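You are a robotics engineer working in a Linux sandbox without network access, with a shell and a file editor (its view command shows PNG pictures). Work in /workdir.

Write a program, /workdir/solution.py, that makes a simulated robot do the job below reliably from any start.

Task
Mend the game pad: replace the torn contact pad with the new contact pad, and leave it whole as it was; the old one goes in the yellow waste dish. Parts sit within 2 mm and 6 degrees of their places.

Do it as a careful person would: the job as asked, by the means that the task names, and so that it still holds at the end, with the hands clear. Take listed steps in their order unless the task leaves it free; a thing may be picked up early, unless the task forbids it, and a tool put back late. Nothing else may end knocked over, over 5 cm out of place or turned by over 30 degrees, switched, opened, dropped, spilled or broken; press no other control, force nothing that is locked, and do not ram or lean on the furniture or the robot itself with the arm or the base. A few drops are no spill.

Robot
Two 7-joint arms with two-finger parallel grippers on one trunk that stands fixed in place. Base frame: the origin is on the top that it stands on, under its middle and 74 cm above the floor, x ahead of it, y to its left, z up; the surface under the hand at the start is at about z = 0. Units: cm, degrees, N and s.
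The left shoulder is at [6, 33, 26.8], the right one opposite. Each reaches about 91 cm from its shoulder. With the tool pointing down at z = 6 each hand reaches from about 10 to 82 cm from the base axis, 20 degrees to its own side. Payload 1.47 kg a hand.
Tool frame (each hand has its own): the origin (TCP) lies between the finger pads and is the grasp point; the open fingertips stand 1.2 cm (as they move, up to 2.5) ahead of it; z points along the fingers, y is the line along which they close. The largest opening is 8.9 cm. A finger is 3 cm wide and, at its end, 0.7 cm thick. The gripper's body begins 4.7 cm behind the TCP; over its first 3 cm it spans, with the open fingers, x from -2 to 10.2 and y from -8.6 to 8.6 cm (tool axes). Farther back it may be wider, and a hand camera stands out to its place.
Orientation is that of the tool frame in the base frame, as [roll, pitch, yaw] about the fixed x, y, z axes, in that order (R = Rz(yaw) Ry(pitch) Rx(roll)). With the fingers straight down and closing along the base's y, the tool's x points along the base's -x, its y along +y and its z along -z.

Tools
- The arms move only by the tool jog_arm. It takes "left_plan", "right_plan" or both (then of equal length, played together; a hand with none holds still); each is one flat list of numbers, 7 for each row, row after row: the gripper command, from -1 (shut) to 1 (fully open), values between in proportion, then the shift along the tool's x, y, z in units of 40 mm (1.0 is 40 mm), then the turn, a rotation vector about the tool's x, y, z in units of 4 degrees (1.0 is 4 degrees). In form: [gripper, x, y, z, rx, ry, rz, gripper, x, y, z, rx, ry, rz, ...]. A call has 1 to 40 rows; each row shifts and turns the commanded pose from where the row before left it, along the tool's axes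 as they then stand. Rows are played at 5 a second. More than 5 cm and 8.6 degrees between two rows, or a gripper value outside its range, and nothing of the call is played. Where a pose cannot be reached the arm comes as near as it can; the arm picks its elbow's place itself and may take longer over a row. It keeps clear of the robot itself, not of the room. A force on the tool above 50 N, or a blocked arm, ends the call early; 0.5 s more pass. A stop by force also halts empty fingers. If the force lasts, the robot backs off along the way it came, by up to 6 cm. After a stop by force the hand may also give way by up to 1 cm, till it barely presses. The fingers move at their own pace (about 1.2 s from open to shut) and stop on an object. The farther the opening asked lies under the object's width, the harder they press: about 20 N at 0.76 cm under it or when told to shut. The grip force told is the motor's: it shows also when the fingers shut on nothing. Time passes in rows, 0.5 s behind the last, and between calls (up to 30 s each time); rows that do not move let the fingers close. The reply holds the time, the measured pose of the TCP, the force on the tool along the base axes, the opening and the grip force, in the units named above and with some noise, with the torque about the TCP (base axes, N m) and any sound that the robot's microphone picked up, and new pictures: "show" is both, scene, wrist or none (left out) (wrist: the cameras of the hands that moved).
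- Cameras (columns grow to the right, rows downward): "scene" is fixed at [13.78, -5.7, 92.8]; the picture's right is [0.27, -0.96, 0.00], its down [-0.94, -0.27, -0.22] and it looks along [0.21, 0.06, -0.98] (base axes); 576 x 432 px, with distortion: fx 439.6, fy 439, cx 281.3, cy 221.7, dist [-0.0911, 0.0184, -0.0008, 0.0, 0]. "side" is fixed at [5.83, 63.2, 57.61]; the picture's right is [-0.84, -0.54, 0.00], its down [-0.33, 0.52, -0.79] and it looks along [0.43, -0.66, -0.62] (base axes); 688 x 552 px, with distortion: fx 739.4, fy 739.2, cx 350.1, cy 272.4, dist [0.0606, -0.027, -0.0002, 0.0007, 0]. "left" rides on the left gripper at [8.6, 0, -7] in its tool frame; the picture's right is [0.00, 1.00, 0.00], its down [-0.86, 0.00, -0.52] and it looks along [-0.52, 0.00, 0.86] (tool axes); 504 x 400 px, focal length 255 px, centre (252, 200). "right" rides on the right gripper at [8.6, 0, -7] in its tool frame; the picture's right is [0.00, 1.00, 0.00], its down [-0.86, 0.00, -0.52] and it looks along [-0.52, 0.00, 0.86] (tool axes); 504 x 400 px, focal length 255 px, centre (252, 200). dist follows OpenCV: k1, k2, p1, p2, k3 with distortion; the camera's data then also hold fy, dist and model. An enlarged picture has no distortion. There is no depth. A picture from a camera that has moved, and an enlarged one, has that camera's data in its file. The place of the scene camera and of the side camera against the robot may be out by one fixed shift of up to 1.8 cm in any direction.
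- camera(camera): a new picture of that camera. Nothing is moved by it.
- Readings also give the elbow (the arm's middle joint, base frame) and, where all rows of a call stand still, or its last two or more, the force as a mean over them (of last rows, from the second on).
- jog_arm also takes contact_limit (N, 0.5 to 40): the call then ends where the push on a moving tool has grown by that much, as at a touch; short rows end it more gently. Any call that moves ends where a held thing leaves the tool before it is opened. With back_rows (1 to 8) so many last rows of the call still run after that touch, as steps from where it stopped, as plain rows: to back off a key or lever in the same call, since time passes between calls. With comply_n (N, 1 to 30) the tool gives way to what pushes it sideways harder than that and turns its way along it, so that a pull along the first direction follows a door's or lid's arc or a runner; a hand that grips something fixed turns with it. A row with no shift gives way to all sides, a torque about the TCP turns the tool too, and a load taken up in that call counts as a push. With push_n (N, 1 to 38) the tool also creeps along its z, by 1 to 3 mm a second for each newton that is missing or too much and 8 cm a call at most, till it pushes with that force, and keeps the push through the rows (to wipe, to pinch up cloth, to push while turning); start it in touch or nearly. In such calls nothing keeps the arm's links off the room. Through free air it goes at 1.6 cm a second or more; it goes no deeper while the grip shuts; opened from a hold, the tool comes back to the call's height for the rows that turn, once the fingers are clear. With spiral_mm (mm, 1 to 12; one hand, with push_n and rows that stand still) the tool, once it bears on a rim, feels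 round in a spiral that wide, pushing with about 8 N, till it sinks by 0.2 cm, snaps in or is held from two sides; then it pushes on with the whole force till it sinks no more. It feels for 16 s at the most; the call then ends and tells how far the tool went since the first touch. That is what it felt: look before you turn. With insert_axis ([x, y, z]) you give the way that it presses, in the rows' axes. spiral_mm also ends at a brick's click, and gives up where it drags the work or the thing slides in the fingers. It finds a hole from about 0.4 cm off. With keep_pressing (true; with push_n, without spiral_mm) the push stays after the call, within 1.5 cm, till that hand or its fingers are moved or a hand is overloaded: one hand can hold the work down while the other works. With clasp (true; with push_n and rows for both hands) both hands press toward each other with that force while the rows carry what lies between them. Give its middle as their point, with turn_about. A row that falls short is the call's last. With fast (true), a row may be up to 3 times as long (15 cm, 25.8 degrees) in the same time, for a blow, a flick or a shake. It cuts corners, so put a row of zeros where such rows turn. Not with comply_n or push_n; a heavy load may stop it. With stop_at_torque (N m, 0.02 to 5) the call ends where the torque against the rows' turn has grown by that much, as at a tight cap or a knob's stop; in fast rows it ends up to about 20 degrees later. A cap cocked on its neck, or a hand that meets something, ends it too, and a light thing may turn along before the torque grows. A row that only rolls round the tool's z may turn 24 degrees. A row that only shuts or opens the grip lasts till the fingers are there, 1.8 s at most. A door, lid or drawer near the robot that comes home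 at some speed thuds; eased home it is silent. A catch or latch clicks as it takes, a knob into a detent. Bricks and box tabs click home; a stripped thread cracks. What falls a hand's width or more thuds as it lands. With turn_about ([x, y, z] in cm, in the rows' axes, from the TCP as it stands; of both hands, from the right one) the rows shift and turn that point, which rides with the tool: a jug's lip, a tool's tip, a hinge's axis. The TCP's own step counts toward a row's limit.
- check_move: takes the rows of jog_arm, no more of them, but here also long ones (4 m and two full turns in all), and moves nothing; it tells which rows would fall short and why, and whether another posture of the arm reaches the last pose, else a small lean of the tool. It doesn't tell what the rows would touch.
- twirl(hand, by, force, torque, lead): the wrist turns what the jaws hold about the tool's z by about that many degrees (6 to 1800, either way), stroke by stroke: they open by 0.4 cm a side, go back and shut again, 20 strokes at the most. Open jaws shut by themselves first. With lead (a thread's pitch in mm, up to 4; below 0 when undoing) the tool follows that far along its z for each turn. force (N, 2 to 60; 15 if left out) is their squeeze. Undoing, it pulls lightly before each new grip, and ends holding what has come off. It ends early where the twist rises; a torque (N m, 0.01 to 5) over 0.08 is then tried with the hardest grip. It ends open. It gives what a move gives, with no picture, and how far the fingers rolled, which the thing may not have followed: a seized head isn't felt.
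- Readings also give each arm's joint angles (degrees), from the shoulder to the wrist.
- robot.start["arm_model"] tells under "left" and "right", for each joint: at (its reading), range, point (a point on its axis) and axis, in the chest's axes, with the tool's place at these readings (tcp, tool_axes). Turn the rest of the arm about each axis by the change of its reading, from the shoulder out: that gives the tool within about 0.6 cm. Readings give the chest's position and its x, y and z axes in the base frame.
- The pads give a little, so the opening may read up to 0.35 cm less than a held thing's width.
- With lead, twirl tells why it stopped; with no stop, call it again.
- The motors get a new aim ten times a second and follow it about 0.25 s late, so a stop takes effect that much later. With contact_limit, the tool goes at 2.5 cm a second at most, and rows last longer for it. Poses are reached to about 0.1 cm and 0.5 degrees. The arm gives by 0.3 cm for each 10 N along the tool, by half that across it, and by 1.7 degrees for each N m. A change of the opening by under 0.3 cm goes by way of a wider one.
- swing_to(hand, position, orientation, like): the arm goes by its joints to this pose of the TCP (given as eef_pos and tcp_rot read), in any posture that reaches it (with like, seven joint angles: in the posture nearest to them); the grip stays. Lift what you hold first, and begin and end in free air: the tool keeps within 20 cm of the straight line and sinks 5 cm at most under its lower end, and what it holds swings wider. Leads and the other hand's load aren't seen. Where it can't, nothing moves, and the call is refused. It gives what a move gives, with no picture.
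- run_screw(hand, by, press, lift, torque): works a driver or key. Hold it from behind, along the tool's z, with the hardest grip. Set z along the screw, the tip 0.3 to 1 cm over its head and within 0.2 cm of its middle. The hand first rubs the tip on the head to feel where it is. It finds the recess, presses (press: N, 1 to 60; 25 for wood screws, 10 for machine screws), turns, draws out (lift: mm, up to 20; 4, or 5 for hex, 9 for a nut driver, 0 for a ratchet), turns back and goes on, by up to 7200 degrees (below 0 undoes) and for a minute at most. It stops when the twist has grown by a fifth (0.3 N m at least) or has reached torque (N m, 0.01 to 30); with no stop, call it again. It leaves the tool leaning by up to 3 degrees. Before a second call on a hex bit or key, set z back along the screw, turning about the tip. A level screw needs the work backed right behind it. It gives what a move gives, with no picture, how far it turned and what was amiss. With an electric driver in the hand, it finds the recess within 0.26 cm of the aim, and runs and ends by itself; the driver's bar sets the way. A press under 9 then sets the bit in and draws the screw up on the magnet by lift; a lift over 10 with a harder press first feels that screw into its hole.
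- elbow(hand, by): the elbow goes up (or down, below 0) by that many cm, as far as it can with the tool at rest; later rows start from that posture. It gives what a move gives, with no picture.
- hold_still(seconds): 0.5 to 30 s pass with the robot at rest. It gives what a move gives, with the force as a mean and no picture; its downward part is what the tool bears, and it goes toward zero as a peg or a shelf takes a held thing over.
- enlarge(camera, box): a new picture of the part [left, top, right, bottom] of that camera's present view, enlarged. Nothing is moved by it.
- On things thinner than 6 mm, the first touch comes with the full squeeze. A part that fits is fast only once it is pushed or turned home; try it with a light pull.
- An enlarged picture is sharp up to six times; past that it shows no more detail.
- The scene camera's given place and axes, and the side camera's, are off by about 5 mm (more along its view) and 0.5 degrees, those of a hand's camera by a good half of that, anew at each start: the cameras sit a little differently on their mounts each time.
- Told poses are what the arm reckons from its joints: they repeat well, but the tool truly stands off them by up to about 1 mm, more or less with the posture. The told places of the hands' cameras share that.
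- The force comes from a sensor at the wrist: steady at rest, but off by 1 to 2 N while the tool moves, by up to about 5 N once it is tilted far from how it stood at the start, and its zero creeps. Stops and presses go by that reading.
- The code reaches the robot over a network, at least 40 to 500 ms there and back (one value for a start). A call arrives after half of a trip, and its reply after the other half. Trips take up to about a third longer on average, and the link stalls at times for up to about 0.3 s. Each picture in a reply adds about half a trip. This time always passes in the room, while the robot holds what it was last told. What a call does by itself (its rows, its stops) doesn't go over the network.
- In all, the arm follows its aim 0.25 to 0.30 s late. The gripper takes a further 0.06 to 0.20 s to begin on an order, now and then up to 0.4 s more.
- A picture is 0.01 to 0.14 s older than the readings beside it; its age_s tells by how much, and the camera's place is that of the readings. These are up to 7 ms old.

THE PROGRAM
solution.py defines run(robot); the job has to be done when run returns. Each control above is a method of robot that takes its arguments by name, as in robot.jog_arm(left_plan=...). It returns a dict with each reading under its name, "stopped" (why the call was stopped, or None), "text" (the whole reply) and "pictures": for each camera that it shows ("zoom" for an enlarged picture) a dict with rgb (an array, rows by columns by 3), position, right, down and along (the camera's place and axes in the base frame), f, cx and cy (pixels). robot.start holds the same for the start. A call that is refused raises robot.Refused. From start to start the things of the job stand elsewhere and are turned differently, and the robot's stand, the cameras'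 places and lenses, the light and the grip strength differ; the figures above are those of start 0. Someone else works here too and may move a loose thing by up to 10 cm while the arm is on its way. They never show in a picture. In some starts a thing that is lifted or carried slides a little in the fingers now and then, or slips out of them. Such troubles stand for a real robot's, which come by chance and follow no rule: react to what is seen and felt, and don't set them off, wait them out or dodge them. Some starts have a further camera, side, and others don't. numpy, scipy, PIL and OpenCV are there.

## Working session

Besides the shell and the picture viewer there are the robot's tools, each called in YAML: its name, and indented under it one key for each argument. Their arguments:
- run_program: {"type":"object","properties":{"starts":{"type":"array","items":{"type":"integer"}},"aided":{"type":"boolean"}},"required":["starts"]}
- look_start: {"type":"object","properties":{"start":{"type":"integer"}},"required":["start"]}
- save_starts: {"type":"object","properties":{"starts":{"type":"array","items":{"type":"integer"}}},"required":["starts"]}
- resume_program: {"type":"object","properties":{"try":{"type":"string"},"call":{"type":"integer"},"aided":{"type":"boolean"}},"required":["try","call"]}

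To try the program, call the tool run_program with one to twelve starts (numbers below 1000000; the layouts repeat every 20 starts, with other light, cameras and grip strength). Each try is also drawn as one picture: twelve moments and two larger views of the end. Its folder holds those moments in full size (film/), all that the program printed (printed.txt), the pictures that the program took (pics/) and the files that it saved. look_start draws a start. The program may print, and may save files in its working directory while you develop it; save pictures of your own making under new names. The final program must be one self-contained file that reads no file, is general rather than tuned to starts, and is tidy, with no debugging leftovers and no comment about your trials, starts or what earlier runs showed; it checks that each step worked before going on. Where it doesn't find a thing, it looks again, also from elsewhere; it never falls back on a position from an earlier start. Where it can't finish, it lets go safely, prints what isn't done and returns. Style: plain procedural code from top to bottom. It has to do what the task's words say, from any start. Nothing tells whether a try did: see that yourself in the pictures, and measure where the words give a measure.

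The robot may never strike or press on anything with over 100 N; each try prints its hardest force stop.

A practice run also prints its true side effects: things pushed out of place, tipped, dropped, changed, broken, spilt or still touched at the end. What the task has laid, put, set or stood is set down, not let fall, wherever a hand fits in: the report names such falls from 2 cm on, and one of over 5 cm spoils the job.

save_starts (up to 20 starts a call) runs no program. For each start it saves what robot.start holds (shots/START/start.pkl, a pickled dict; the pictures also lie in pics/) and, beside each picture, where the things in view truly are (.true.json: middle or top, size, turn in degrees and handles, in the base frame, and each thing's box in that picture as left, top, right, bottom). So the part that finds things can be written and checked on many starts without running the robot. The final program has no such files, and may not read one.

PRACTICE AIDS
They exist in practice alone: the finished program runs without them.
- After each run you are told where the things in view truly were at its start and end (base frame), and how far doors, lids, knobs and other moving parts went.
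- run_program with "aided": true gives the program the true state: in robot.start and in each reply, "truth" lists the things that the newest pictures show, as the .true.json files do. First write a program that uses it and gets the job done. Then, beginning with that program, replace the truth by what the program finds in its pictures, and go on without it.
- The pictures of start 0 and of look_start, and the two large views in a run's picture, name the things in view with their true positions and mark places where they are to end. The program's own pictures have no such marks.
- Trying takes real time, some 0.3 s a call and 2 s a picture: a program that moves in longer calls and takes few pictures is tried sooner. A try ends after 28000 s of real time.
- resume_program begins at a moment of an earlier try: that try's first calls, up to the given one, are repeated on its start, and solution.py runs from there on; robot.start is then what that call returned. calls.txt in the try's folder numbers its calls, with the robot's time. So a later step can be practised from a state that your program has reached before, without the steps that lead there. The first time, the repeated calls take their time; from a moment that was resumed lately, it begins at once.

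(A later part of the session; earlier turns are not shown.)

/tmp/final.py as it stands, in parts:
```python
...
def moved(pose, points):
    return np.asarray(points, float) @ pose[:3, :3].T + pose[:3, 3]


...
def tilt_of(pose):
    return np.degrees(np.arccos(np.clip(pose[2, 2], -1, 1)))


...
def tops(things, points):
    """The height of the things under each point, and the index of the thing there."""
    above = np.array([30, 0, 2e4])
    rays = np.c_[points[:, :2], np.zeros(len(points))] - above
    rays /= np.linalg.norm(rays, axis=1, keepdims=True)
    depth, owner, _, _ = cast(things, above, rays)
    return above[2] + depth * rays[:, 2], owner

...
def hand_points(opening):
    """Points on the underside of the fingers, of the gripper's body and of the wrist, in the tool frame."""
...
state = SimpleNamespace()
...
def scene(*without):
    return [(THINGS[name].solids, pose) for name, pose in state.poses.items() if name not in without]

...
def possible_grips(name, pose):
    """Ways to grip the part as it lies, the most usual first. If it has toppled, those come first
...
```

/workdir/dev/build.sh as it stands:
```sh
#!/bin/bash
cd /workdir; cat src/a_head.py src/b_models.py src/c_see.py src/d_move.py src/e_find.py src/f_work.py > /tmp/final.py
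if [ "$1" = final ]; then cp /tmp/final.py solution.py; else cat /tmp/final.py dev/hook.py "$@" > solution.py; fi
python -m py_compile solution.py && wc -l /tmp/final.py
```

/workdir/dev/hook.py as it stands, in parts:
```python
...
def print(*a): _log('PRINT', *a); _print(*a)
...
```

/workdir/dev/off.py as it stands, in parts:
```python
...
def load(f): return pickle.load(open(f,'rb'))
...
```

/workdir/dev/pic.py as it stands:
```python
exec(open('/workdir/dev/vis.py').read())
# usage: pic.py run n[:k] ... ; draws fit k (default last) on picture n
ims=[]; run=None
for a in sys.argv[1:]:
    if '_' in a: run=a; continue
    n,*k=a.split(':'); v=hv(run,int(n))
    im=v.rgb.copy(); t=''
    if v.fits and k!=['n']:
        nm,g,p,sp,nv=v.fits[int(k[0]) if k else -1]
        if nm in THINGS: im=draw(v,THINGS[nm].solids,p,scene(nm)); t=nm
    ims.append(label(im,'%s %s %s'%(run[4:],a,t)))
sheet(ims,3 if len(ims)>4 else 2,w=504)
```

```bash
cd /workdir; python dev/sum.py 029; for s in 0 1 7 8; do echo == $s; grep -n INJECT runs/029_start$s/log.txt; tail -32 runs/029_start$s/log.txt | cut -c1-170; done
```

```text
029_start0 FAILED | INJECT drop rear shell 0.35  | rear shell: injected drop; trying again | SEARCH rear shell t=82 j3=-32 | slid rear shell aside v020 0.49 max 0.49 at 0.00 | SEARCH rear shell t=123 j3=-48 | low v024 cell share 0.41  | SEARCH cell t=140 j3=-12 | low v037 right key share 0.35  | SEARCH right key t=205 j3=4 | low v044 right key share 0.34  | right key: it is not between the fingers; trying again | SEARCH right key t=265 j3=-7 | Stopped: the right key lies where the fingers cannot grip it. Not done: open the game pad; put the torn pad in the | END t=313 cpu=56
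029_start1 FAILED | slid rear shell aside v015 0.26 max 0.44 at 0.80 | SEARCH rear shell t=72 j3=-35 | low v041 right motor share 0.36  | INJECT drop frame 0.68  | frame: injected drop; trying again | SEARCH frame t=188 j3=12 | Stopped: the frame lies where the fingers cannot grip it. Not done: open the game pad; put the torn pad in the dis | END t=202 cpu=18
029_start3 OK | INJECT drop rear shell 0.35  | rear shell: injected drop; trying again | SEARCH rear shell t=66 j3=-14 | INJECT drop frame 0.52  | frame: injected drop; trying again | SEARCH frame t=200 j3=9 | slid frame aside v055 0.66 max 0.66 at 0.00 | SEARCH frame t=233 j3=-2 | INJECT drop board 0.82  | board: injected drop; trying again | SEARCH board t=259 j3=-21 | slid board aside v067 0.74 max 0.74 at 0.00 | SEARCH board t=289 j3=-24 | INJECT drop torn pad 0.23  | torn pad: injected drop; trying again | SEARCH torn pad t=335 j3=-29 | slid torn pad dish v085 0.77 max 0.77 at 0.00 | SEARCH torn pad t=377 j3=-106 | INJECT drop board 0.79  | board: injected drop; trying again | SEARCH board t=434 j3=-82 | slid board seat v103 0.83 max 0.83 at 0.00 | SEARCH board t=463 j3=-81 | END t=639 cpu=58
029_start7 FAILED | low v024 left key share 0.48  | INJECT drop frame 0.70  | frame: injected drop; trying again | SEARCH frame t=180 j3=-9 | Stopped: the frame lies where the fingers cannot grip it. Not done: open the game pad; put the torn pad in the dis | END t=192 cpu=15
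029_start8 FAILED | INJECT drop frame 1.03  | frame: injected drop; trying again | SEARCH frame t=214 j3=-17 | INJECT drop board 0.28  | board: injected drop; trying again | SEARCH board t=265 j3=-67 | Stopped: the board lies where the fingers cannot grip it. Not done: open the game pad; put the torn pad in the dis | END t=299 cpu=20
== 0
46:      INJECT drop rear shell 0.35 (40.78 13.93 4.89 y0.1 t0.2) ['heard: pop, pop']
    fit v050 right key share 0.36 (40.73 3.42 2.99 y179.6 t47.0) [-0.21 -0.18 -0.69 | -0.1 2.0 -0.7]  LOW
    fit v050 right key share 0.36 (40.66 3.11 3.69 y178.0 t89.2) [0.08 0.13 -0.32 | 2.0 -0.8 -1.2]  LOW
    fit v050 right key share 0.38 (40.56 3.26 3.75 y176.8 t38.9) [0.97 -0.02 0.25 | 2.0 6.1 2.6]  LOW
    fit v050 right key share 0.47 (39.08 2.84 4.00 y170.6 t4.8) [-0.33 0.40 0.40 | -2.7 4.0 9.3]  LOW
    fit v050 right key share 0.43 (38.90 2.68 3.68 y-178.8 t43.5) [-0.50 0.56 0.65 | 2.9 -1.6 1.2]  LOW
    fit v050 right key share 0.51 (38.99 3.03 2.50 y167.3 t86.6) [-1.22 0.21 0.45 | -12.8 3.6 0.9]  LOW
    fit v050 right key share 0.36 (39.31 3.17 2.40 y-177.7 t46.5) [-0.60 0.06 0.09 | -1.6 -1.4 4.9]  LOW
    fit v050 right key share 0.33 (40.37 3.81 3.40 y-139.7 t46.1) [-0.33 0.25 -0.25 | 7.7 0.5 1.0]  LOW
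    fit v050 right key share 0.30 (39.96 4.28 4.05 y-134.7 t85.3) [-0.28 -0.37 -0.21 | -0.6 4.7 6.1]  LOW
    fit v050 right key share 0.42 (40.32 3.10 3.92 y-139.3 t42.6) [0.42 0.72 0.55 | 1.1 2.3 4.9]  LOW
    fit v050 right key share 0.39 (39.15 3.31 4.07 y-137.8 t6.3) [-0.13 -0.25 0.33 | -5.9 2.2 2.7]  LOW
    fit v050 right key share 0.36 (38.78 2.95 4.24 y-148.8 t38.0) [-0.19 -0.26 0.16 | -3.0 -6.7 15.7]  LOW
    fit v050 right key share 0.39 (39.03 2.50 3.05 y-142.8 t89.2) [-0.67 0.23 0.09 | -7.8 -1.0 -2.2]  LOW
    fit v050 right key share 0.44 (39.76 2.57 2.54 y-124.8 t39.7) [-0.42 0.70 0.11 | 13.4 6.9 1.6]  LOW
    fit v050 right key share 0.37 (39.81 3.46 2.88 y-84.9 t42.5) [0.63 0.37 -0.01 | -3.2 -2.4 4.0]  LOW
    fit v050 right key share 0.50 (39.98 3.92 3.54 y-91.1 t77.9) [0.23 0.54 0.22 | 1.0 -12.1 -0.9]  LOW
    fit v050 right key share 0.39 (39.87 3.42 4.26 y-91.9 t45.4) [-0.06 0.44 0.56 | -1.3 -0.3 4.0]  LOW
    fit v050 right key share 0.33 (39.90 2.83 4.50 y-97.1 t3.7) [-0.38 0.46 -0.10 | -1.3 -3.5 7.2]  LOW
    fit v050 right key share 0.43 (39.86 1.98 4.00 y-83.5 t49.9) [-0.78 0.42 -0.08 | 12.6 3.2 4.0]  LOW
    fit v050 right key share 0.41 (39.43 1.92 3.18 y-94.9 t82.6) [-0.54 -0.01 -0.42 | -5.2 -7.6 -4.5]  LOW
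    fit v050 right key share 0.42 (39.59 2.79 2.34 y-92.7 t51.2) [-0.42 0.15 -0.17 | -2.2 -6.2 -1.6]  LOW
    fit v050 right key share 0.36 (38.94 3.65 3.42 y-43.7 t47.4) [-0.05 -0.06 0.06 | -2.8 2.3 -1.0]  LOW
    fit v050 right key share 0.36 (38.93 3.93 3.89 y-50.8 t89.9) [-0.12 0.13 0.06 | 5.8 0.0 1.9]  LOW
    fit v050 right key share 0.36 (39.17 3.45 4.61 y-38.3 t47.8) [-0.20 -0.04 0.20 | -7.4 -2.5 -2.0]  LOW
    fit v050 right key share 0.32 (39.81 3.09 4.43 y-48.7 t4.9) [-0.35 0.16 -0.03 | 4.9 0.1 3.7]  LOW
    fit v050 right key share 0.39 (40.65 2.05 3.50 y-47.4 t47.9) [-1.44 0.02 -0.04 | -3.9 2.8 -0.5]  LOW
    fit v050 right key share 0.41 (40.50 2.13 2.40 y-47.9 t87.9) [-1.32 -0.03 -0.63 | -2.9 2.2 2.6]  LOW
    fit v050 right key share 0.48 (39.83 2.91 1.66 y-41.9 t42.9) [-0.86 0.05 -0.70 | 1.0 2.0 3.3]  LOW
    fit v050 right key share 0.52 (39.03 3.14 2.63 y164.7 t89.9) [0.13 -0.11 0.02 | -2.7 -3.2 3.1]  LOW
  pick right key False t=302 j3=-44
PRINT Stopped: the right key lies where the fingers cannot grip it. Not done: open the game pad; put the torn pad in the dish; fit the new pad and close the game pad
END t=313 cpu=56
== 1
152:      INJECT drop frame 0.68 (18.91 5.91 4.52 y-0.0 t0.2) []
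  pick frame False t=176 j3=8
    move t=181 touch 4 ok off -0.00 -0.05 -0.01 F [-0.1, 0.1, 0.2] o 4.33  
    fit v045 frame share 0.94 (26.98 5.95 3.06 y0.0 t0.0) [0.01 -0.01 0.00 | 0.0 0.0 -0.1]  
    fit v046 frame share 0.92 (26.98 5.94 3.07 y0.1 t0.2) [-0.02 -0.06 0.00 | -0.0 -0.0 -0.2]  
    -> False o=3.59 g=20 F=[0.1, 0.2, 0.4] tool (27.00 5.91 5.56 y90.3 t0.4)
  lay_aside t=183 j3=8
    carry (13.50 6.00 -0.00 y0.1 t0.0) t=183 j3=8
      move t=184 touch None ok off -0.02 0.02 -0.04 F [0.0, -0.1, -0.2] o 3.59 HEARD: POP 
      INJECT drop frame 0.68 (18.91 5.91 4.52 y-0.0 t0.2) []
  PRINT frame: injected drop; trying again
  search frame t=188 j3=12
    fit v047 frame share 0.06 (19.37 5.86 0.93 y-0.5 t25.1) [0.51 -0.04 0.00 | 0.0 -0.0 -0.5]  LOW
    fit v049 frame share 0.88 (24.82 5.90 2.84 y-1.0 t16.3) [0.34 -0.61 0.26 | 0.4 -16.3 -1.0]  
    fit v049 frame share 0.89 (24.82 5.90 2.84 y179.0 t16.3) [-0.34 0.61 0.27 | -0.4 16.3 -1.0]  
    fit v049 frame share 0.15 (25.30 5.75 2.83 y155.1 t2.0) [-0.40 -0.59 0.23 | -1.8 1.0 5.1]  LOW
    fit v049 frame share 0.15 (25.28 5.75 2.76 y-24.8 t0.7) [0.38 0.58 0.16 | 0.0 -0.7 5.2]  LOW
    fit v049 frame share 0.24 (25.26 6.21 2.62 y23.6 t4.0) [0.37 -0.56 0.02 | -1.6 3.7 -6.5]  LOW
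    fit v049 frame share 0.21 (25.27 6.21 2.63 y-156.4 t4.0) [-0.39 0.56 0.03 | 1.7 -3.6 -6.5]  LOW
    fit v049 frame share 0.16 (25.64 8.64 2.90 y141.1 t4.6) [-0.24 0.45 -0.16 | -3.8 2.5 1.0]  LOW
    fit v049 frame share 0.18 (25.70 8.60 2.96 y-39.9 t6.9) [0.30 -0.44 -0.10 | 5.0 -4.7 -0.1]  LOW
    fit v049 frame share 0.89 (24.82 5.90 2.84 y-1.0 t16.3) [0.32 -0.61 -0.17 | 0.9 -5.2 -1.1]  
    fit v049 frame share 0.89 (24.82 5.90 2.84 y179.0 t16.3) [-0.32 0.61 -0.17 | -0.9 5.2 -1.1]  
    fit v049 frame share 0.89 (24.82 5.90 2.84 y179.0 t16.3) [0.11 -0.47 -0.16 | -2.4 8.0 28.9]  
    fit v049 frame share 0.16 (25.35 5.74 2.94 y-25.4 t6.9) [0.43 0.60 -0.14 | 1.3 2.5 4.2]  LOW
    fit v049 frame share 0.23 (25.04 5.92 3.03 y12.1 t7.5) [0.04 -0.70 -0.04 | -1.3 0.7 -17.5]  LOW
    fit v049 frame share 0.72 (24.84 5.93 2.87 y179.4 t16.4) [0.14 0.58 -0.18 | 1.7 9.1 -30.7]  
    fit v049 frame share 0.17 (25.72 8.59 2.99 y139.9 t8.6) [-0.32 0.44 -0.13 | -1.0 0.8 -0.5]  LOW
    fit v049 frame share 0.18 (25.73 8.60 3.00 y-40.0 t8.0) [0.32 -0.43 -0.12 | 1.4 0.4 -0.4]  LOW
    fit v049 frame share 0.89 (24.82 5.90 2.84 y179.0 t16.3) [0.00 -0.00 -0.00 | -0.0 0.0 -0.0]  
  pick frame False t=197 j3=19
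PRINT Stopped: the frame lies where the fingers cannot grip it. Not done: open the game pad; put the torn pad in the dish; fit the new pad and close the game pad
END t=202 cpu=18
== 7
142:      INJECT drop frame 0.70 (23.93 1.03 4.57 y0.4 t0.1) []
    fit v039 right motor share 0.92 (27.98 -4.13 2.28 y0.2 t0.3) [-0.08 0.05 -0.00 | -0.0 0.0 0.2]  
    -> False o=1.60 g=18 F=[0.5, -1.0, 0.0] tool (28.04 -4.21 5.20 y0.1 t0.1)
  lay_aside t=155 j3=-1
    carry (44.00 -9.00 -0.00 y0.3 t0.0) t=155 j3=-1
      kept_in_hand t=157 j3=-5
        like v040 0.84 max 0.84 at 0.00
        -> True
      -> True
    move t=161 touch 3 STOP off -0.01 -0.04 0.66 F [0.6, 0.0, 0.2] o 1.6  
  fit v041 right motor share 0.99 (43.98 -9.04 -0.00 y0.3 t0.0) [-0.02 -0.04 0.00 | -0.0 0.0 -0.0]  
bring frame aside t=165 j3=-6
  fit v042 frame share 0.96 (31.90 1.06 3.06 y0.3 t0.0) [-0.04 -0.02 0.00 | 0.0 0.0 -0.0]  
  pick frame False t=168 j3=-15
    move t=172 touch 4 ok off -0.00 -0.04 0.03 F [0.4, 0.3, 0.1] o 4.32  
    fit v043 frame share 0.93 (31.91 1.06 3.06 y0.2 t0.0) [0.01 0.01 0.00 | 0.0 0.0 -0.1]  
    fit v044 frame share 0.95 (31.90 1.06 3.08 y0.2 t0.3) [-0.04 -0.01 -0.00 | -0.0 -0.0 0.1]  
    -> False o=3.60 g=28 F=[1.0, 0.3, 0.3] tool (31.93 1.03 5.60 y90.2 t0.3)
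  lay_aside t=174 j3=-14
    carry (18.50 1.00 -0.00 y0.3 t0.0) t=174 j3=-14
      move t=176 touch None ok off -0.02 -0.00 -0.02 F [0.1, -0.1, -0.3] o 3.6 HEARD: POP 
      INJECT drop frame 0.70 (23.93 1.03 4.57 y0.4 t0.1) []
  PRINT frame: injected drop; trying again
  search frame t=180 j3=-9
    fit v045 frame share 0.07 (24.19 0.75 0.84 y1.9 t25.1) [0.29 -0.28 0.00 | 0.0 0.0 1.7]  LOW
    fit v047 frame share 0.95 (30.10 1.10 2.93 y-0.1 t19.8) [0.26 -0.90 0.73 | 0.3 -19.8 -0.2]  
    fit v047 frame share 0.94 (30.10 1.10 2.93 y179.9 t19.8) [-0.26 0.90 0.73 | -0.3 19.8 -0.2]  
    fit v047 frame share 0.95 (30.10 1.10 2.93 y-0.1 t19.8) [0.23 -0.90 -0.13 | 0.8 -6.3 -0.3]  
    fit v047 frame share 0.94 (30.10 1.10 2.93 y179.9 t19.8) [-0.23 0.90 -0.13 | -0.8 6.3 -0.3]  
    fit v047 frame share 0.95 (30.10 1.10 2.93 y-0.1 t19.8) [0.00 -0.00 0.00 | 0.0 -0.0 0.0]  
  pick frame False t=189 j3=-14
PRINT Stopped: the frame lies where the fingers cannot grip it. Not done: open the game pad; put the torn pad in the dish; fit the new pad and close the game pad
END t=192 cpu=15
== 8
138:      INJECT drop frame 1.03 (18.50 8.00 4.54 y0.1 t0.2) []
172:      INJECT drop board 0.28 (32.20 16.89 4.83 y0.4 t0.0) []
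    fit v053 board share 0.73 (31.87 11.02 2.90 y0.2 t0.0) [-0.04 -0.01 0.00 | 0.0 0.0 -0.0]  
    fit v054 board share 0.81 (31.84 11.02 2.92 y0.4 t0.1) [-0.04 0.04 -0.00 | 0.0 -0.0 0.4]  
    -> False o=3.61 g=23 F=[-0.1, 0.1, -0.1] tool (31.93 11.02 5.10 y90.0 t0.1)
  lay_aside t=259 j3=-86
    carry (33.31 34.47 1.20 y0.0 t0.0) t=259 j3=-86
      INJECT drop board 0.28 (32.20 16.89 4.83 y0.4 t0.0) []
  PRINT board: injected drop; trying again
  search board t=265 j3=-67
    fit v055 board share 0.21 (31.86 16.38 2.79 y0.8 t6.0) [-0.35 -0.51 0.00 | -0.0 0.0 0.4]  LOW
    fit v057 board share 0.19 (32.55 13.45 2.17 y-176.6 t3.8) [-0.33 0.16 -0.03 | 1.2 -3.6 3.4]  LOW
    fit v057 board share 0.30 (32.63 13.39 2.45 y1.6 t3.2) [0.41 -0.22 0.25 | -3.0 1.2 1.5]  LOW
    fit v057 board share 0.24 (32.74 13.53 3.16 y-178.6 t12.1) [-0.52 0.06 -0.17 | 2.8 -3.7 1.3]  LOW
    fit v057 board share 0.27 (32.74 14.01 3.23 y0.5 t8.6) [0.52 0.41 -0.03 | 3.9 -7.2 0.3]  LOW
    fit v057 board share 0.33 (32.68 12.90 2.57 y1.0 t2.4) [0.04 -0.50 0.09 | 1.0 0.1 -0.5]  LOW
    fit v058 board share 0.25 (33.13 16.69 2.76 y0.5 t6.0) [0.92 -0.21 0.00 | -0.0 0.0 0.1]  LOW
    fit v059 board share 0.22 (33.04 16.52 2.78 y0.7 t6.0) [0.84 -0.38 -0.00 | -0.0 -0.0 0.3]  LOW
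    fit v061 board share 0.25 (32.49 13.13 2.06 y-177.8 t2.5) [0.57 0.41 -0.14 | 2.2 1.3 2.2]  LOW
    fit v061 board share 0.22 (32.52 13.51 2.06 y-0.7 t6.7) [0.05 -0.03 -0.14 | 2.3 -6.3 -0.8]  LOW
    fit v061 board share 0.26 (32.35 10.23 2.09 y171.5 t4.3) [0.16 -0.20 -0.11 | 0.4 4.3 1.5]  LOW
    fit v061 board share 0.26 (32.45 10.37 1.98 y0.3 t5.1) [-0.08 0.36 -0.22 | -0.8 -5.1 10.3]  LOW
    fit v061 board share 0.46 (32.24 12.06 2.45 y2.8 t11.1) [-0.46 0.38 0.25 | -5.3 -9.7 -6.8]  LOW
    fit v061 board share 0.51 (32.49 12.06 2.13 y180.0 t10.3) [0.22 -0.33 -0.07 | 5.0 9.1 -9.6]  LOW
    fit v061 board share 0.29 (32.73 12.92 3.33 y-178.7 t12.8) [0.32 0.60 -0.15 | 0.9 -1.6 0.7]  LOW
    fit v061 board share 0.41 (32.74 12.82 3.55 y1.3 t17.9) [0.23 -0.74 0.16 | -2.4 2.4 -0.1]  LOW
    fit v061 board share 0.50 (32.67 9.67 4.04 y179.9 t35.9) [-0.03 0.33 0.45 | 0.6 -6.5 9.9]  LOW
    fit v061 board share 0.51 (32.67 10.29 4.03 y-0.0 t35.9) [-0.08 0.28 0.45 | -0.5 6.5 9.9]  LOW
    fit v061 board share 0.77 (32.42 12.16 3.78 y0.2 t46.1) [-0.42 0.44 0.25 | 5.8 19.4 -8.0]  
    fit v061 board share 0.57 (32.51 12.13 3.84 y-179.3 t42.6) [0.38 -0.40 0.33 | -4.8 -16.0 -8.1]  
    fit v061 board share 0.76 (32.43 12.16 3.78 y0.2 t46.1) [-0.00 -0.00 0.00 | 0.0 0.0 -0.0]  
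  pick board False t=294 j3=-64
PRINT Stopped: the board lies where the fingers cannot grip it. Not done: open the game pad; put the torn pad in the dish; fit the new pad and close the game pad
END t=299 cpu=20
```

```bash
cd /workdir; sed -n 28,75p runs/029_start1/log.txt | cut -c1-150; python dev/pic.py 029_start1 14 15:n 48:n 49 029_start8 60:n 61
```

```text
  fit v011 new pad share 0.65 (38.76 -6.01 -0.00 y-113.7 t0.0) [0.20 -0.04 0.00 | 0.0 0.0 6.3]  
  fit v011 new pad share 0.65 (38.69 -5.98 -0.00 y-24.1 t0.0) [-0.11 -0.20 0.00 | 0.0 0.0 5.9]  
  fit v011 new pad share 0.65 (38.76 -6.01 -0.00 y-23.7 t0.0) [-0.13 -0.15 0.00 | 0.0 0.0 -23.7]  
  fit v011 new pad share 0.71 (38.73 -6.00 -0.00 y66.3 t0.0) [-0.14 0.16 0.00 | 0.0 0.0 -23.7]  
  fit v011 new pad share 0.65 (38.76 -6.01 -0.00 y156.4 t0.0) [0.13 0.15 0.00 | 0.0 0.0 -23.6]  
  fit v011 new pad share 0.64 (38.76 -6.01 -0.00 y-113.6 t0.0) [0.15 -0.13 0.00 | 0.0 0.0 -23.6]  
  fit v011 new pad share 0.66 (38.70 -5.98 -0.00 y66.0 t0.0) [0.00 0.04 0.00 | 0.0 0.0 -0.3]  
  fit v011 new pad share 0.65 (38.76 -6.01 -0.00 y66.2 t0.0) [-0.00 -0.07 0.00 | 0.0 0.0 0.2]  
bring rear shell aside t=51 j3=-4
  fit v012 rear shell share 0.90 (27.01 5.98 2.60 y0.1 t0.0) [0.03 -0.03 0.00 | 0.0 0.0 -0.0]  
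  pick rear shell False t=55 j3=-6
    move t=59 touch 4 ok off 0.00 -0.02 -0.01 F [0.3, -0.2, 0.3] o 6.49  
    fit v013 rear shell share 0.85 (26.97 5.94 2.60 y-0.1 t0.0) [-0.04 -0.03 0.00 | 0.0 0.0 -0.1]  
    fit v014 rear shell share 0.86 (26.97 5.92 2.63 y0.0 t0.1) [-0.02 -0.05 0.00 | 0.0 0.0 -0.2]  
    -> False o=5.00 g=20 F=[0.0, 0.0, 0.6] tool (27.00 5.97 5.45 y90.2 t0.1)
  lay_aside t=61 j3=-6
    carry (38.50 29.50 0.40 y0.1 t0.0) t=61 j3=-6
      move t=64 touch None ok off 0.05 -0.01 0.02 F [0.0, -0.2, -0.2] o 5.0 HEARD: POP 
      kept_in_hand t=64 j3=-36
        like v015 0.26 max 0.44 at 0.80
        -> False
      -> False
    move t=66 touch 4 ok off 0.01 0.02 0.00 F [-0.5, 0.0, -0.1] o 5.0  
    move t=69 touch 3 STOP off 0.11 -0.02 0.40 F [-0.2, 0.1, 0.3] o 5.0  
  search rear shell t=72 j3=-35
    fit v016 rear shell share 0.86 (38.59 29.63 0.40 y0.5 t0.0) [0.09 0.13 0.00 | 0.0 0.0 0.4]  
    fit v018 rear shell share 0.83 (38.60 29.61 0.36 y0.5 t0.2) [-0.03 -0.32 -0.04 | 0.2 0.0 0.5]  
    fit v018 rear shell share 0.46 (34.97 29.59 0.37 y-179.8 t4.1) [0.23 0.32 -0.03 | -0.9 -4.1 0.3]  LOW
    fit v018 rear shell share 0.19 (37.94 30.66 0.40 y26.4 t0.9) [-0.14 -0.33 0.00 | -0.3 0.8 -3.6]  LOW
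    fit v018 rear shell share 0.42 (38.60 29.55 0.39 y-179.7 t1.3) [-0.37 -0.04 -0.01 | 0.9 -1.0 -19.7]  LOW
    fit v018 rear shell share 0.18 (38.56 28.26 0.40 y-27.0 t1.2) [0.18 0.26 0.00 | -0.5 1.1 3.0]  LOW
    fit v018 rear shell share 0.42 (38.60 29.55 0.39 y-179.8 t1.3) [-0.45 0.24 -0.01 | 1.2 -0.7 20.2]  LOW
    fit v018 rear shell share 0.84 (38.60 29.61 0.36 y0.5 t0.2) [0.00 -0.00 0.00 | -0.0 -0.0 -0.0]  
    fit v018 rear shell share 0.84 (38.60 29.60 0.40 y0.5 t0.0) [0.00 -0.01 0.00 | 0.0 0.0 -0.0]  
bring cell aside t=81 j3=-10
  fit v019 cell share 0.87 (26.98 5.96 3.60 y0.2 t0.0) [-0.00 -0.05 0.00 | 0.0 0.0 0.1]  
  pick cell False t=86 j3=1
    move t=90 touch 4 ok off 0.02 0.01 -0.01 F [-0.2, -0.1, 0.1] o 3.99  
    fit v020 cell share 0.96 (26.97 5.95 3.60 y0.1 t0.0) [-0.01 -0.01 0.00 | 0.0 0.0 -0.0]  
    fit v021 cell share 0.99 (26.98 5.86 3.69 y0.3 t0.0) [-0.00 -0.15 -0.00 | 0.0 0.0 -0.1]  
    -> False o=3.19 g=19 F=[0.6, 0.6, 0.4] tool (26.99 5.99 6.37 y90.4 t0.1)
  lay_aside t=92 j3=2
    carry (38.00 6.00 -0.00 y0.1 t0.0) t=92 j3=2
      move t=94 touch None ok off -0.00 0.02 -0.00 F [-0.1, 0.0, -0.1] o 3.19 HEARD: POP 
      kept_in_hand t=94 j3=-4
        like v022 0.94 max 0.94 at 0.00
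        -> True
      -> True
```

View /workdir/pics/m.png

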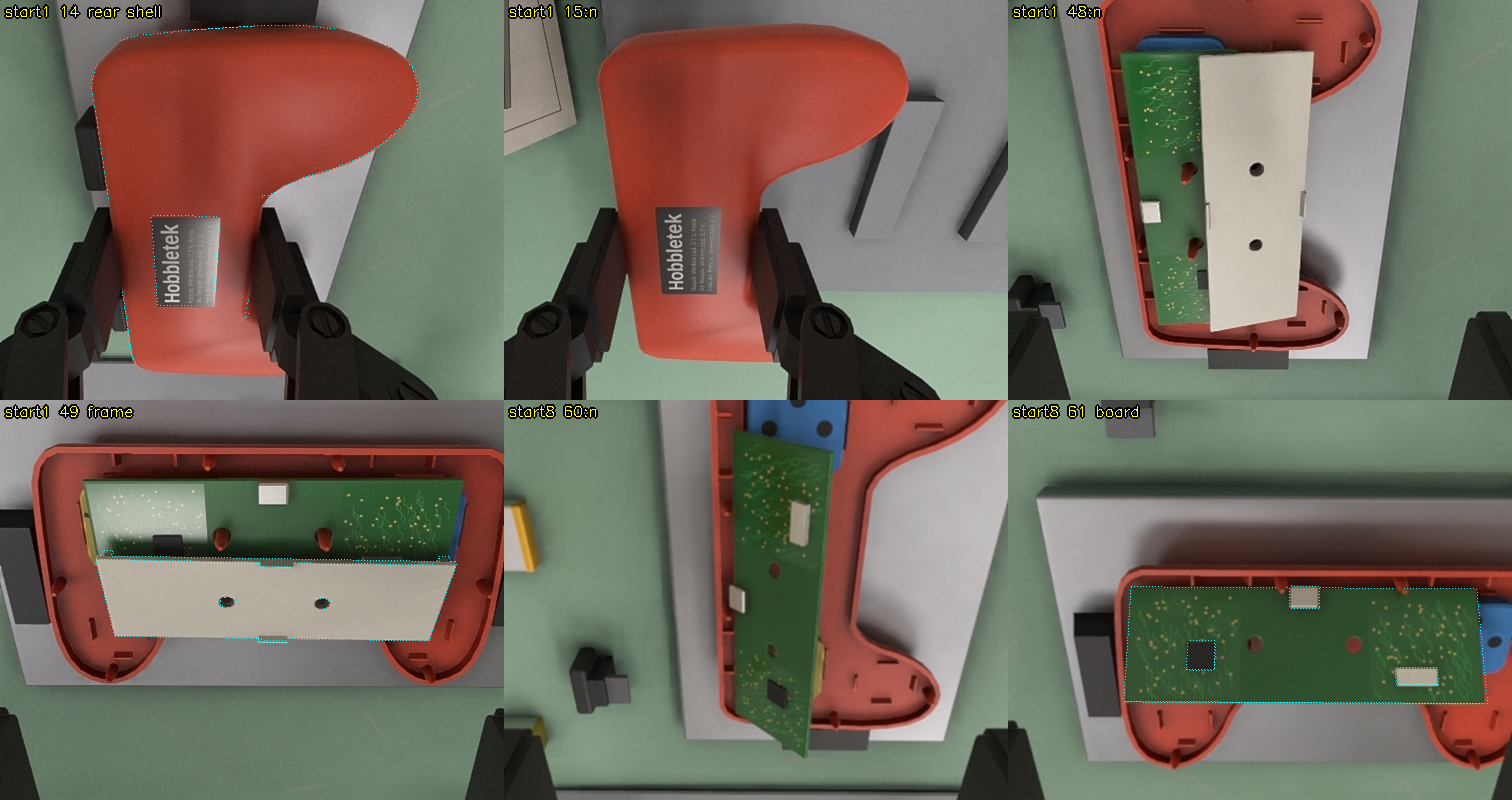

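```bash
cd /workdir; cat dev/vis.py | head -60; cat > /tmp/g.py <<'E'
exec(open('/workdir/dev/vis.py').read())
import pickle
for run,name in (('029_start1','frame'),('029_start7','frame'),('029_start8','board')):
    e=pickle.load(open('/workdir/runs/%s/end.pkl'%run,'rb')); state.poses=e['poses']; state.strange=e['strange']
    opts=possible_grips(name,state.poses[name]); print(run,len(opts))
    best=[]
    for g in opts:
        pts=np.concatenate([moved(g.tool,hand_points(o)) for o in (g.opening,g.width)])
        h,ow=tops(scene(name),pts); gap=pts[:,2]-h; k=gap.argmin()
        best.append((gap[k],g.cost,pts[k].round(2),[n for n in state.poses if n!=name][ow[k]],round(tilt_of(g.tool))))
    for b in sorted(best,key=lambda b:-b[0])[:5]: print(b)
E
python /tmp/g.py
```

```text
import pickle, json, glob, sys, time
for _f in ('a_head','b_models','c_see'): exec(open('/workdir/src/%s.py'%_f).read())
state.lens=np.eye(4); state.poses={'table':np.eye(4)}
def loadview(f):
    p=pickle.load(open(f if f.endswith('.pkl') else f+'.pkl','rb')); r=p['reading']
    cam=np.eye(4); cam[:3,:3]=Rotation.from_matrix(np.stack([p['right'],p['down'],p['along']],1)).as_matrix(); cam[:3,3]=p['position']
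    tool=np.eye(4); tool[:3,:3]=Rotation.from_euler('xyz',r['left_tcp_rot'],degrees=True).as_matrix(); tool[:3,3]=r['left_eef_pos']
    return SimpleNamespace(rgb=p['rgb'],image=tone(p['rgb']),camera=cam,f=p['f'],centre=np.array([p['cx'],p['cy']])-.5,tool=tool,fingers=finger_shape(r['left_opening']),opening=r['left_opening'],name=f)
TABLE=([block((-20,100),(-70,90),(-1,0),GREEN)],np.eye(4))
def draw(view,solids,pose,others,k=1,im=None,col=(0,255,255)):
    if im is None: im=cv2.resize(view.rgb,None,fx=k,fy=k,interpolation=cv2.INTER_CUBIC)
    pts,_,_=outline(view,solids,pose,others)
    for u,v in (pixels(view,moved(pose,pts))+.5)*k-.5: cv2.circle(im,(int(round(u)),int(round(v))),0 if k<2 else 1,col,-1)
    return im
def sheet(ims,cols,f='/workdir/pics/m.png',w=None):
    if w: ims=[cv2.resize(i,(w,int(i.shape[0]*w/i.shape[1])),interpolation=cv2.INTER_AREA) for i in ims]
    h=max(i.shape[0] for i in ims); W=max(i.shape[1] for i in ims)
    ims=[np.pad(i,((0,h-i.shape[0]),(0,W-i.shape[1]),(0,0))) for i in ims]
    while len(ims)%cols: ims.append(ims[0]*0)
    cv2.imwrite(f,np.vstack([np.hstack(ims[k:k+cols]) for k in range(0,len(ims),cols)])[:,:,::-1])
def show(p): return np.round(difference(np.eye(4),p),3)
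def shifted(solids,pose): return [solid(moved(pose,s.corners),s.colour) for s in solids]
def synth(view,things):
    h,w=view.image.shape[:2]; s=np.stack(np.meshgrid(np.arange(w),np.arange(h)),-1).reshape(-1,2).astype(float)
    return np.clip(np.exp(render(view,s,things)[2])-20,0,255).astype(np.uint8).reshape(h,w,3)
def quick(view,solids,pose,others,blur=1.0):
    pts,ac,ch=outline(view,solids,pose,others)
    if len(pts)<3: return np.zeros(0)
    key='b%g'%blur
    if not hasattr(view,key): setattr(view,key,cv2.GaussianBlur(view.image,(0,0),blur))
    im=getattr(view,key); s=pixels(view,moved(pose,pts))[:,None]; a=ac[:,None]
    j=(sample(im,s+1.0*blur*a)-sample(im,s-1.0*blur*a))[:,0]
    al=np.maximum(np.sum(j*unit(ch),1),0); al*=(al/(np.linalg.norm(j,axis=1)+1e-6))**2
    return al/(al+.4)
def tune(build,P,views,others,free=None,rounds=((3,.12),(2,.05),(1.2,.025),(1.2,.012)),verbose=True):
    # build(P)->(solids,pose)
    P=dict(P); free=free or list(P)
    def score(P,blur):
        s,p=build(P); return np.concatenate([quick(v,s,p,others,blur) for v in views]).mean()
    for blur,st in rounds:
        best=score(P,blur)
        for rep in range(2):
            for k in free:
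                for sg in (1,-1):
                    ok=False
                    for i in range(8):
                        Q=dict(P); Q[k]=P[k]+sg*st*(3 if k[0]=='r' and k[1] in 'xyz' else 1)
                        try: s=score(Q,blur)
                        except Exception as e: break
                        if s>best+1e-5: P,best,ok=Q,s,True
                        else: break
                    if ok: break
        if verbose: print(blur,round(best,3),{k:round(P[k],2) for k in free})
    return P
def orthov(view,x0,x1,y0,y1,z,res):
    xs=np.arange(x1,x0,-1/res); ys=np.arange(y1,y0,-1/res)
    X,Y=np.meshgrid(xs,ys,indexing='ij')
    uv=pixels(view,np.stack([X,Y,np.full_like(X,z)],-1).reshape(-1,3)).reshape(*X.shape,2).astype(np.float32)
    return cv2.remap(view.rgb,uv[...,0],uv[...,1],cv2.INTER_CUBIC)
def hv(run,n,setstate=True):Traceback (most recent call last):
  File "/tmp/g.py", line 5, in <module>
    opts=possible_grips(name,state.poses[name]); print(run,len(opts))
         ^^^^^^^^^^^^^^
NameError: name 'possible_grips' is not defined
```

```bash
cd /workdir; cat > dev/all.py <<'E'
exec(open('/workdir/dev/vis.py').read())
for _f in ('d_move','e_find','f_work'): exec(open('/workdir/src/%s.py'%_f).read())
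E
sed -i '1s/vis.py/all.py/' /tmp/g.py; python /tmp/g.py
```

```text
029_start1 112
(np.float64(-0.1095340165244778), np.float64(6.57419926123794), array([22.04, 10.1 ,  2.49]), 'jig', 164)
(np.float64(-0.1095340165244778), np.float64(8.52419926123794), array([22.04, 10.1 ,  2.49]), 'jig', 164)
(np.float64(-0.1872049983807722), np.float64(6.094610348529118), array([21.9 ,  1.65,  2.41]), 'jig', 164)
(np.float64(-0.1872049983807722), np.float64(8.044610348529117), array([21.9 ,  1.65,  2.41]), 'jig', 164)
(np.float64(-0.19589861292486344), np.float64(5.774103701379116), array([22.06, 10.1 ,  2.4 ]), 'jig', 164)
029_start7 112
(np.float64(-0.11533583644083478), np.float64(4.812308579815221), array([31.85,  2.59,  3.95]), 'jig', 160)
(np.float64(-0.11533583644083478), np.float64(6.762308579815222), array([31.85,  2.59,  3.95]), 'jig', 160)
(np.float64(-0.12279226620454686), np.float64(3.8149664414209625), array([31.97, -0.41,  3.98]), 'jig', 160)
(np.float64(-0.12279226620454686), np.float64(4.3174997315046815), array([31.97, -0.41,  3.98]), 'jig', 160)
(np.float64(-0.12279226620454686), np.float64(5.764966441420962), array([31.97, -0.41,  3.98]), 'jig', 160)
029_start8 0
```

```bash
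cd /workdir; grep -n "bring\|search\|pick \|PRINT\|HEARD\|INJ" runs/029_start0/log.txt | cut -c1-130 | tail -22;  python dev/pic.py 029_start0 24:n 37:n 42 44:n 49:n 50
```

```text
25:search new pad t=51 j3=-35
36:bring rear shell aside t=61 j3=-14
38:  pick rear shell False t=66 j3=-28
45:      move t=78 touch None ok off -0.07 0.08 -0.04 F [0.2, -0.3, -0.4] o 5.01 HEARD: POP 
46:      INJECT drop rear shell 0.35 (40.78 13.93 4.89 y0.1 t0.2) ['heard: pop, pop']
47:  PRINT rear shell: injected drop; trying again
48:  search rear shell t=82 j3=-32
63:  pick rear shell False t=93 j3=-17
76:  search rear shell t=123 j3=-48
86:bring cell aside t=134 j3=-32
88:  search cell t=140 j3=-12
106:  pick cell False t=150 j3=-6
119:bring left key aside t=177 j3=-9
121:  pick left key False t=182 j3=2
124:    move t=190 touch None ok off 0.00 -0.02 0.04 F [0.3, -1.7, 0.3] o 2.4 HEARD: POP 
135:bring right key aside t=202 j3=-2
137:  search right key t=205 j3=4
290:  pick right key False t=242 j3=-29
293:  PRINT right key: it is not between the fingers; trying again
294:  search right key t=265 j3=-7
447:  pick right key False t=302 j3=-44
448:PRINT Stopped: the right key lies where the fingers cannot grip it. Not done: open the game pad; put the torn pad in the dish;
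```

View /workdir/pics/m.png

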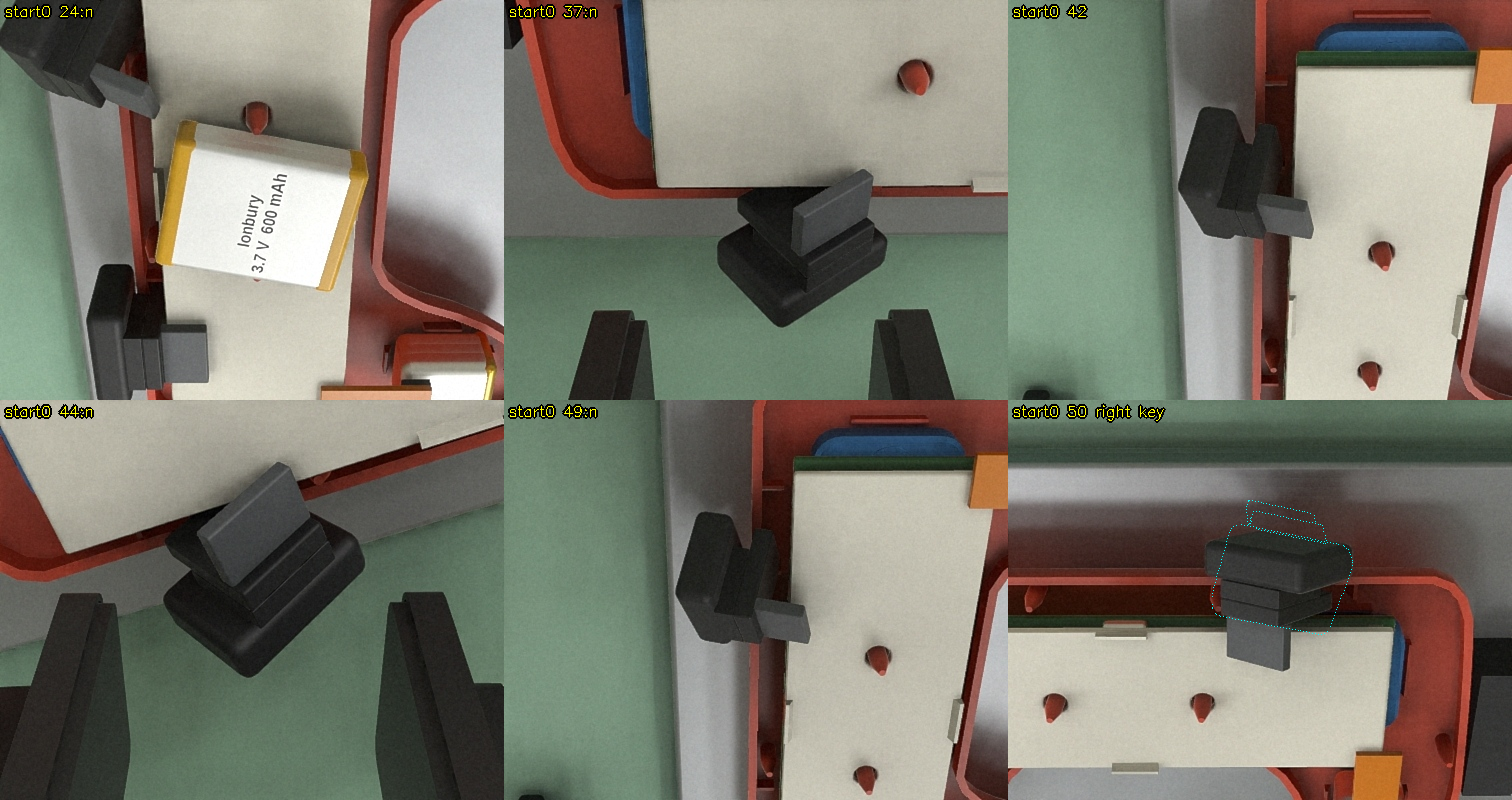

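```bash
cd /workdir; dev/build.sh
```

```text
1225 /tmp/final.py
```

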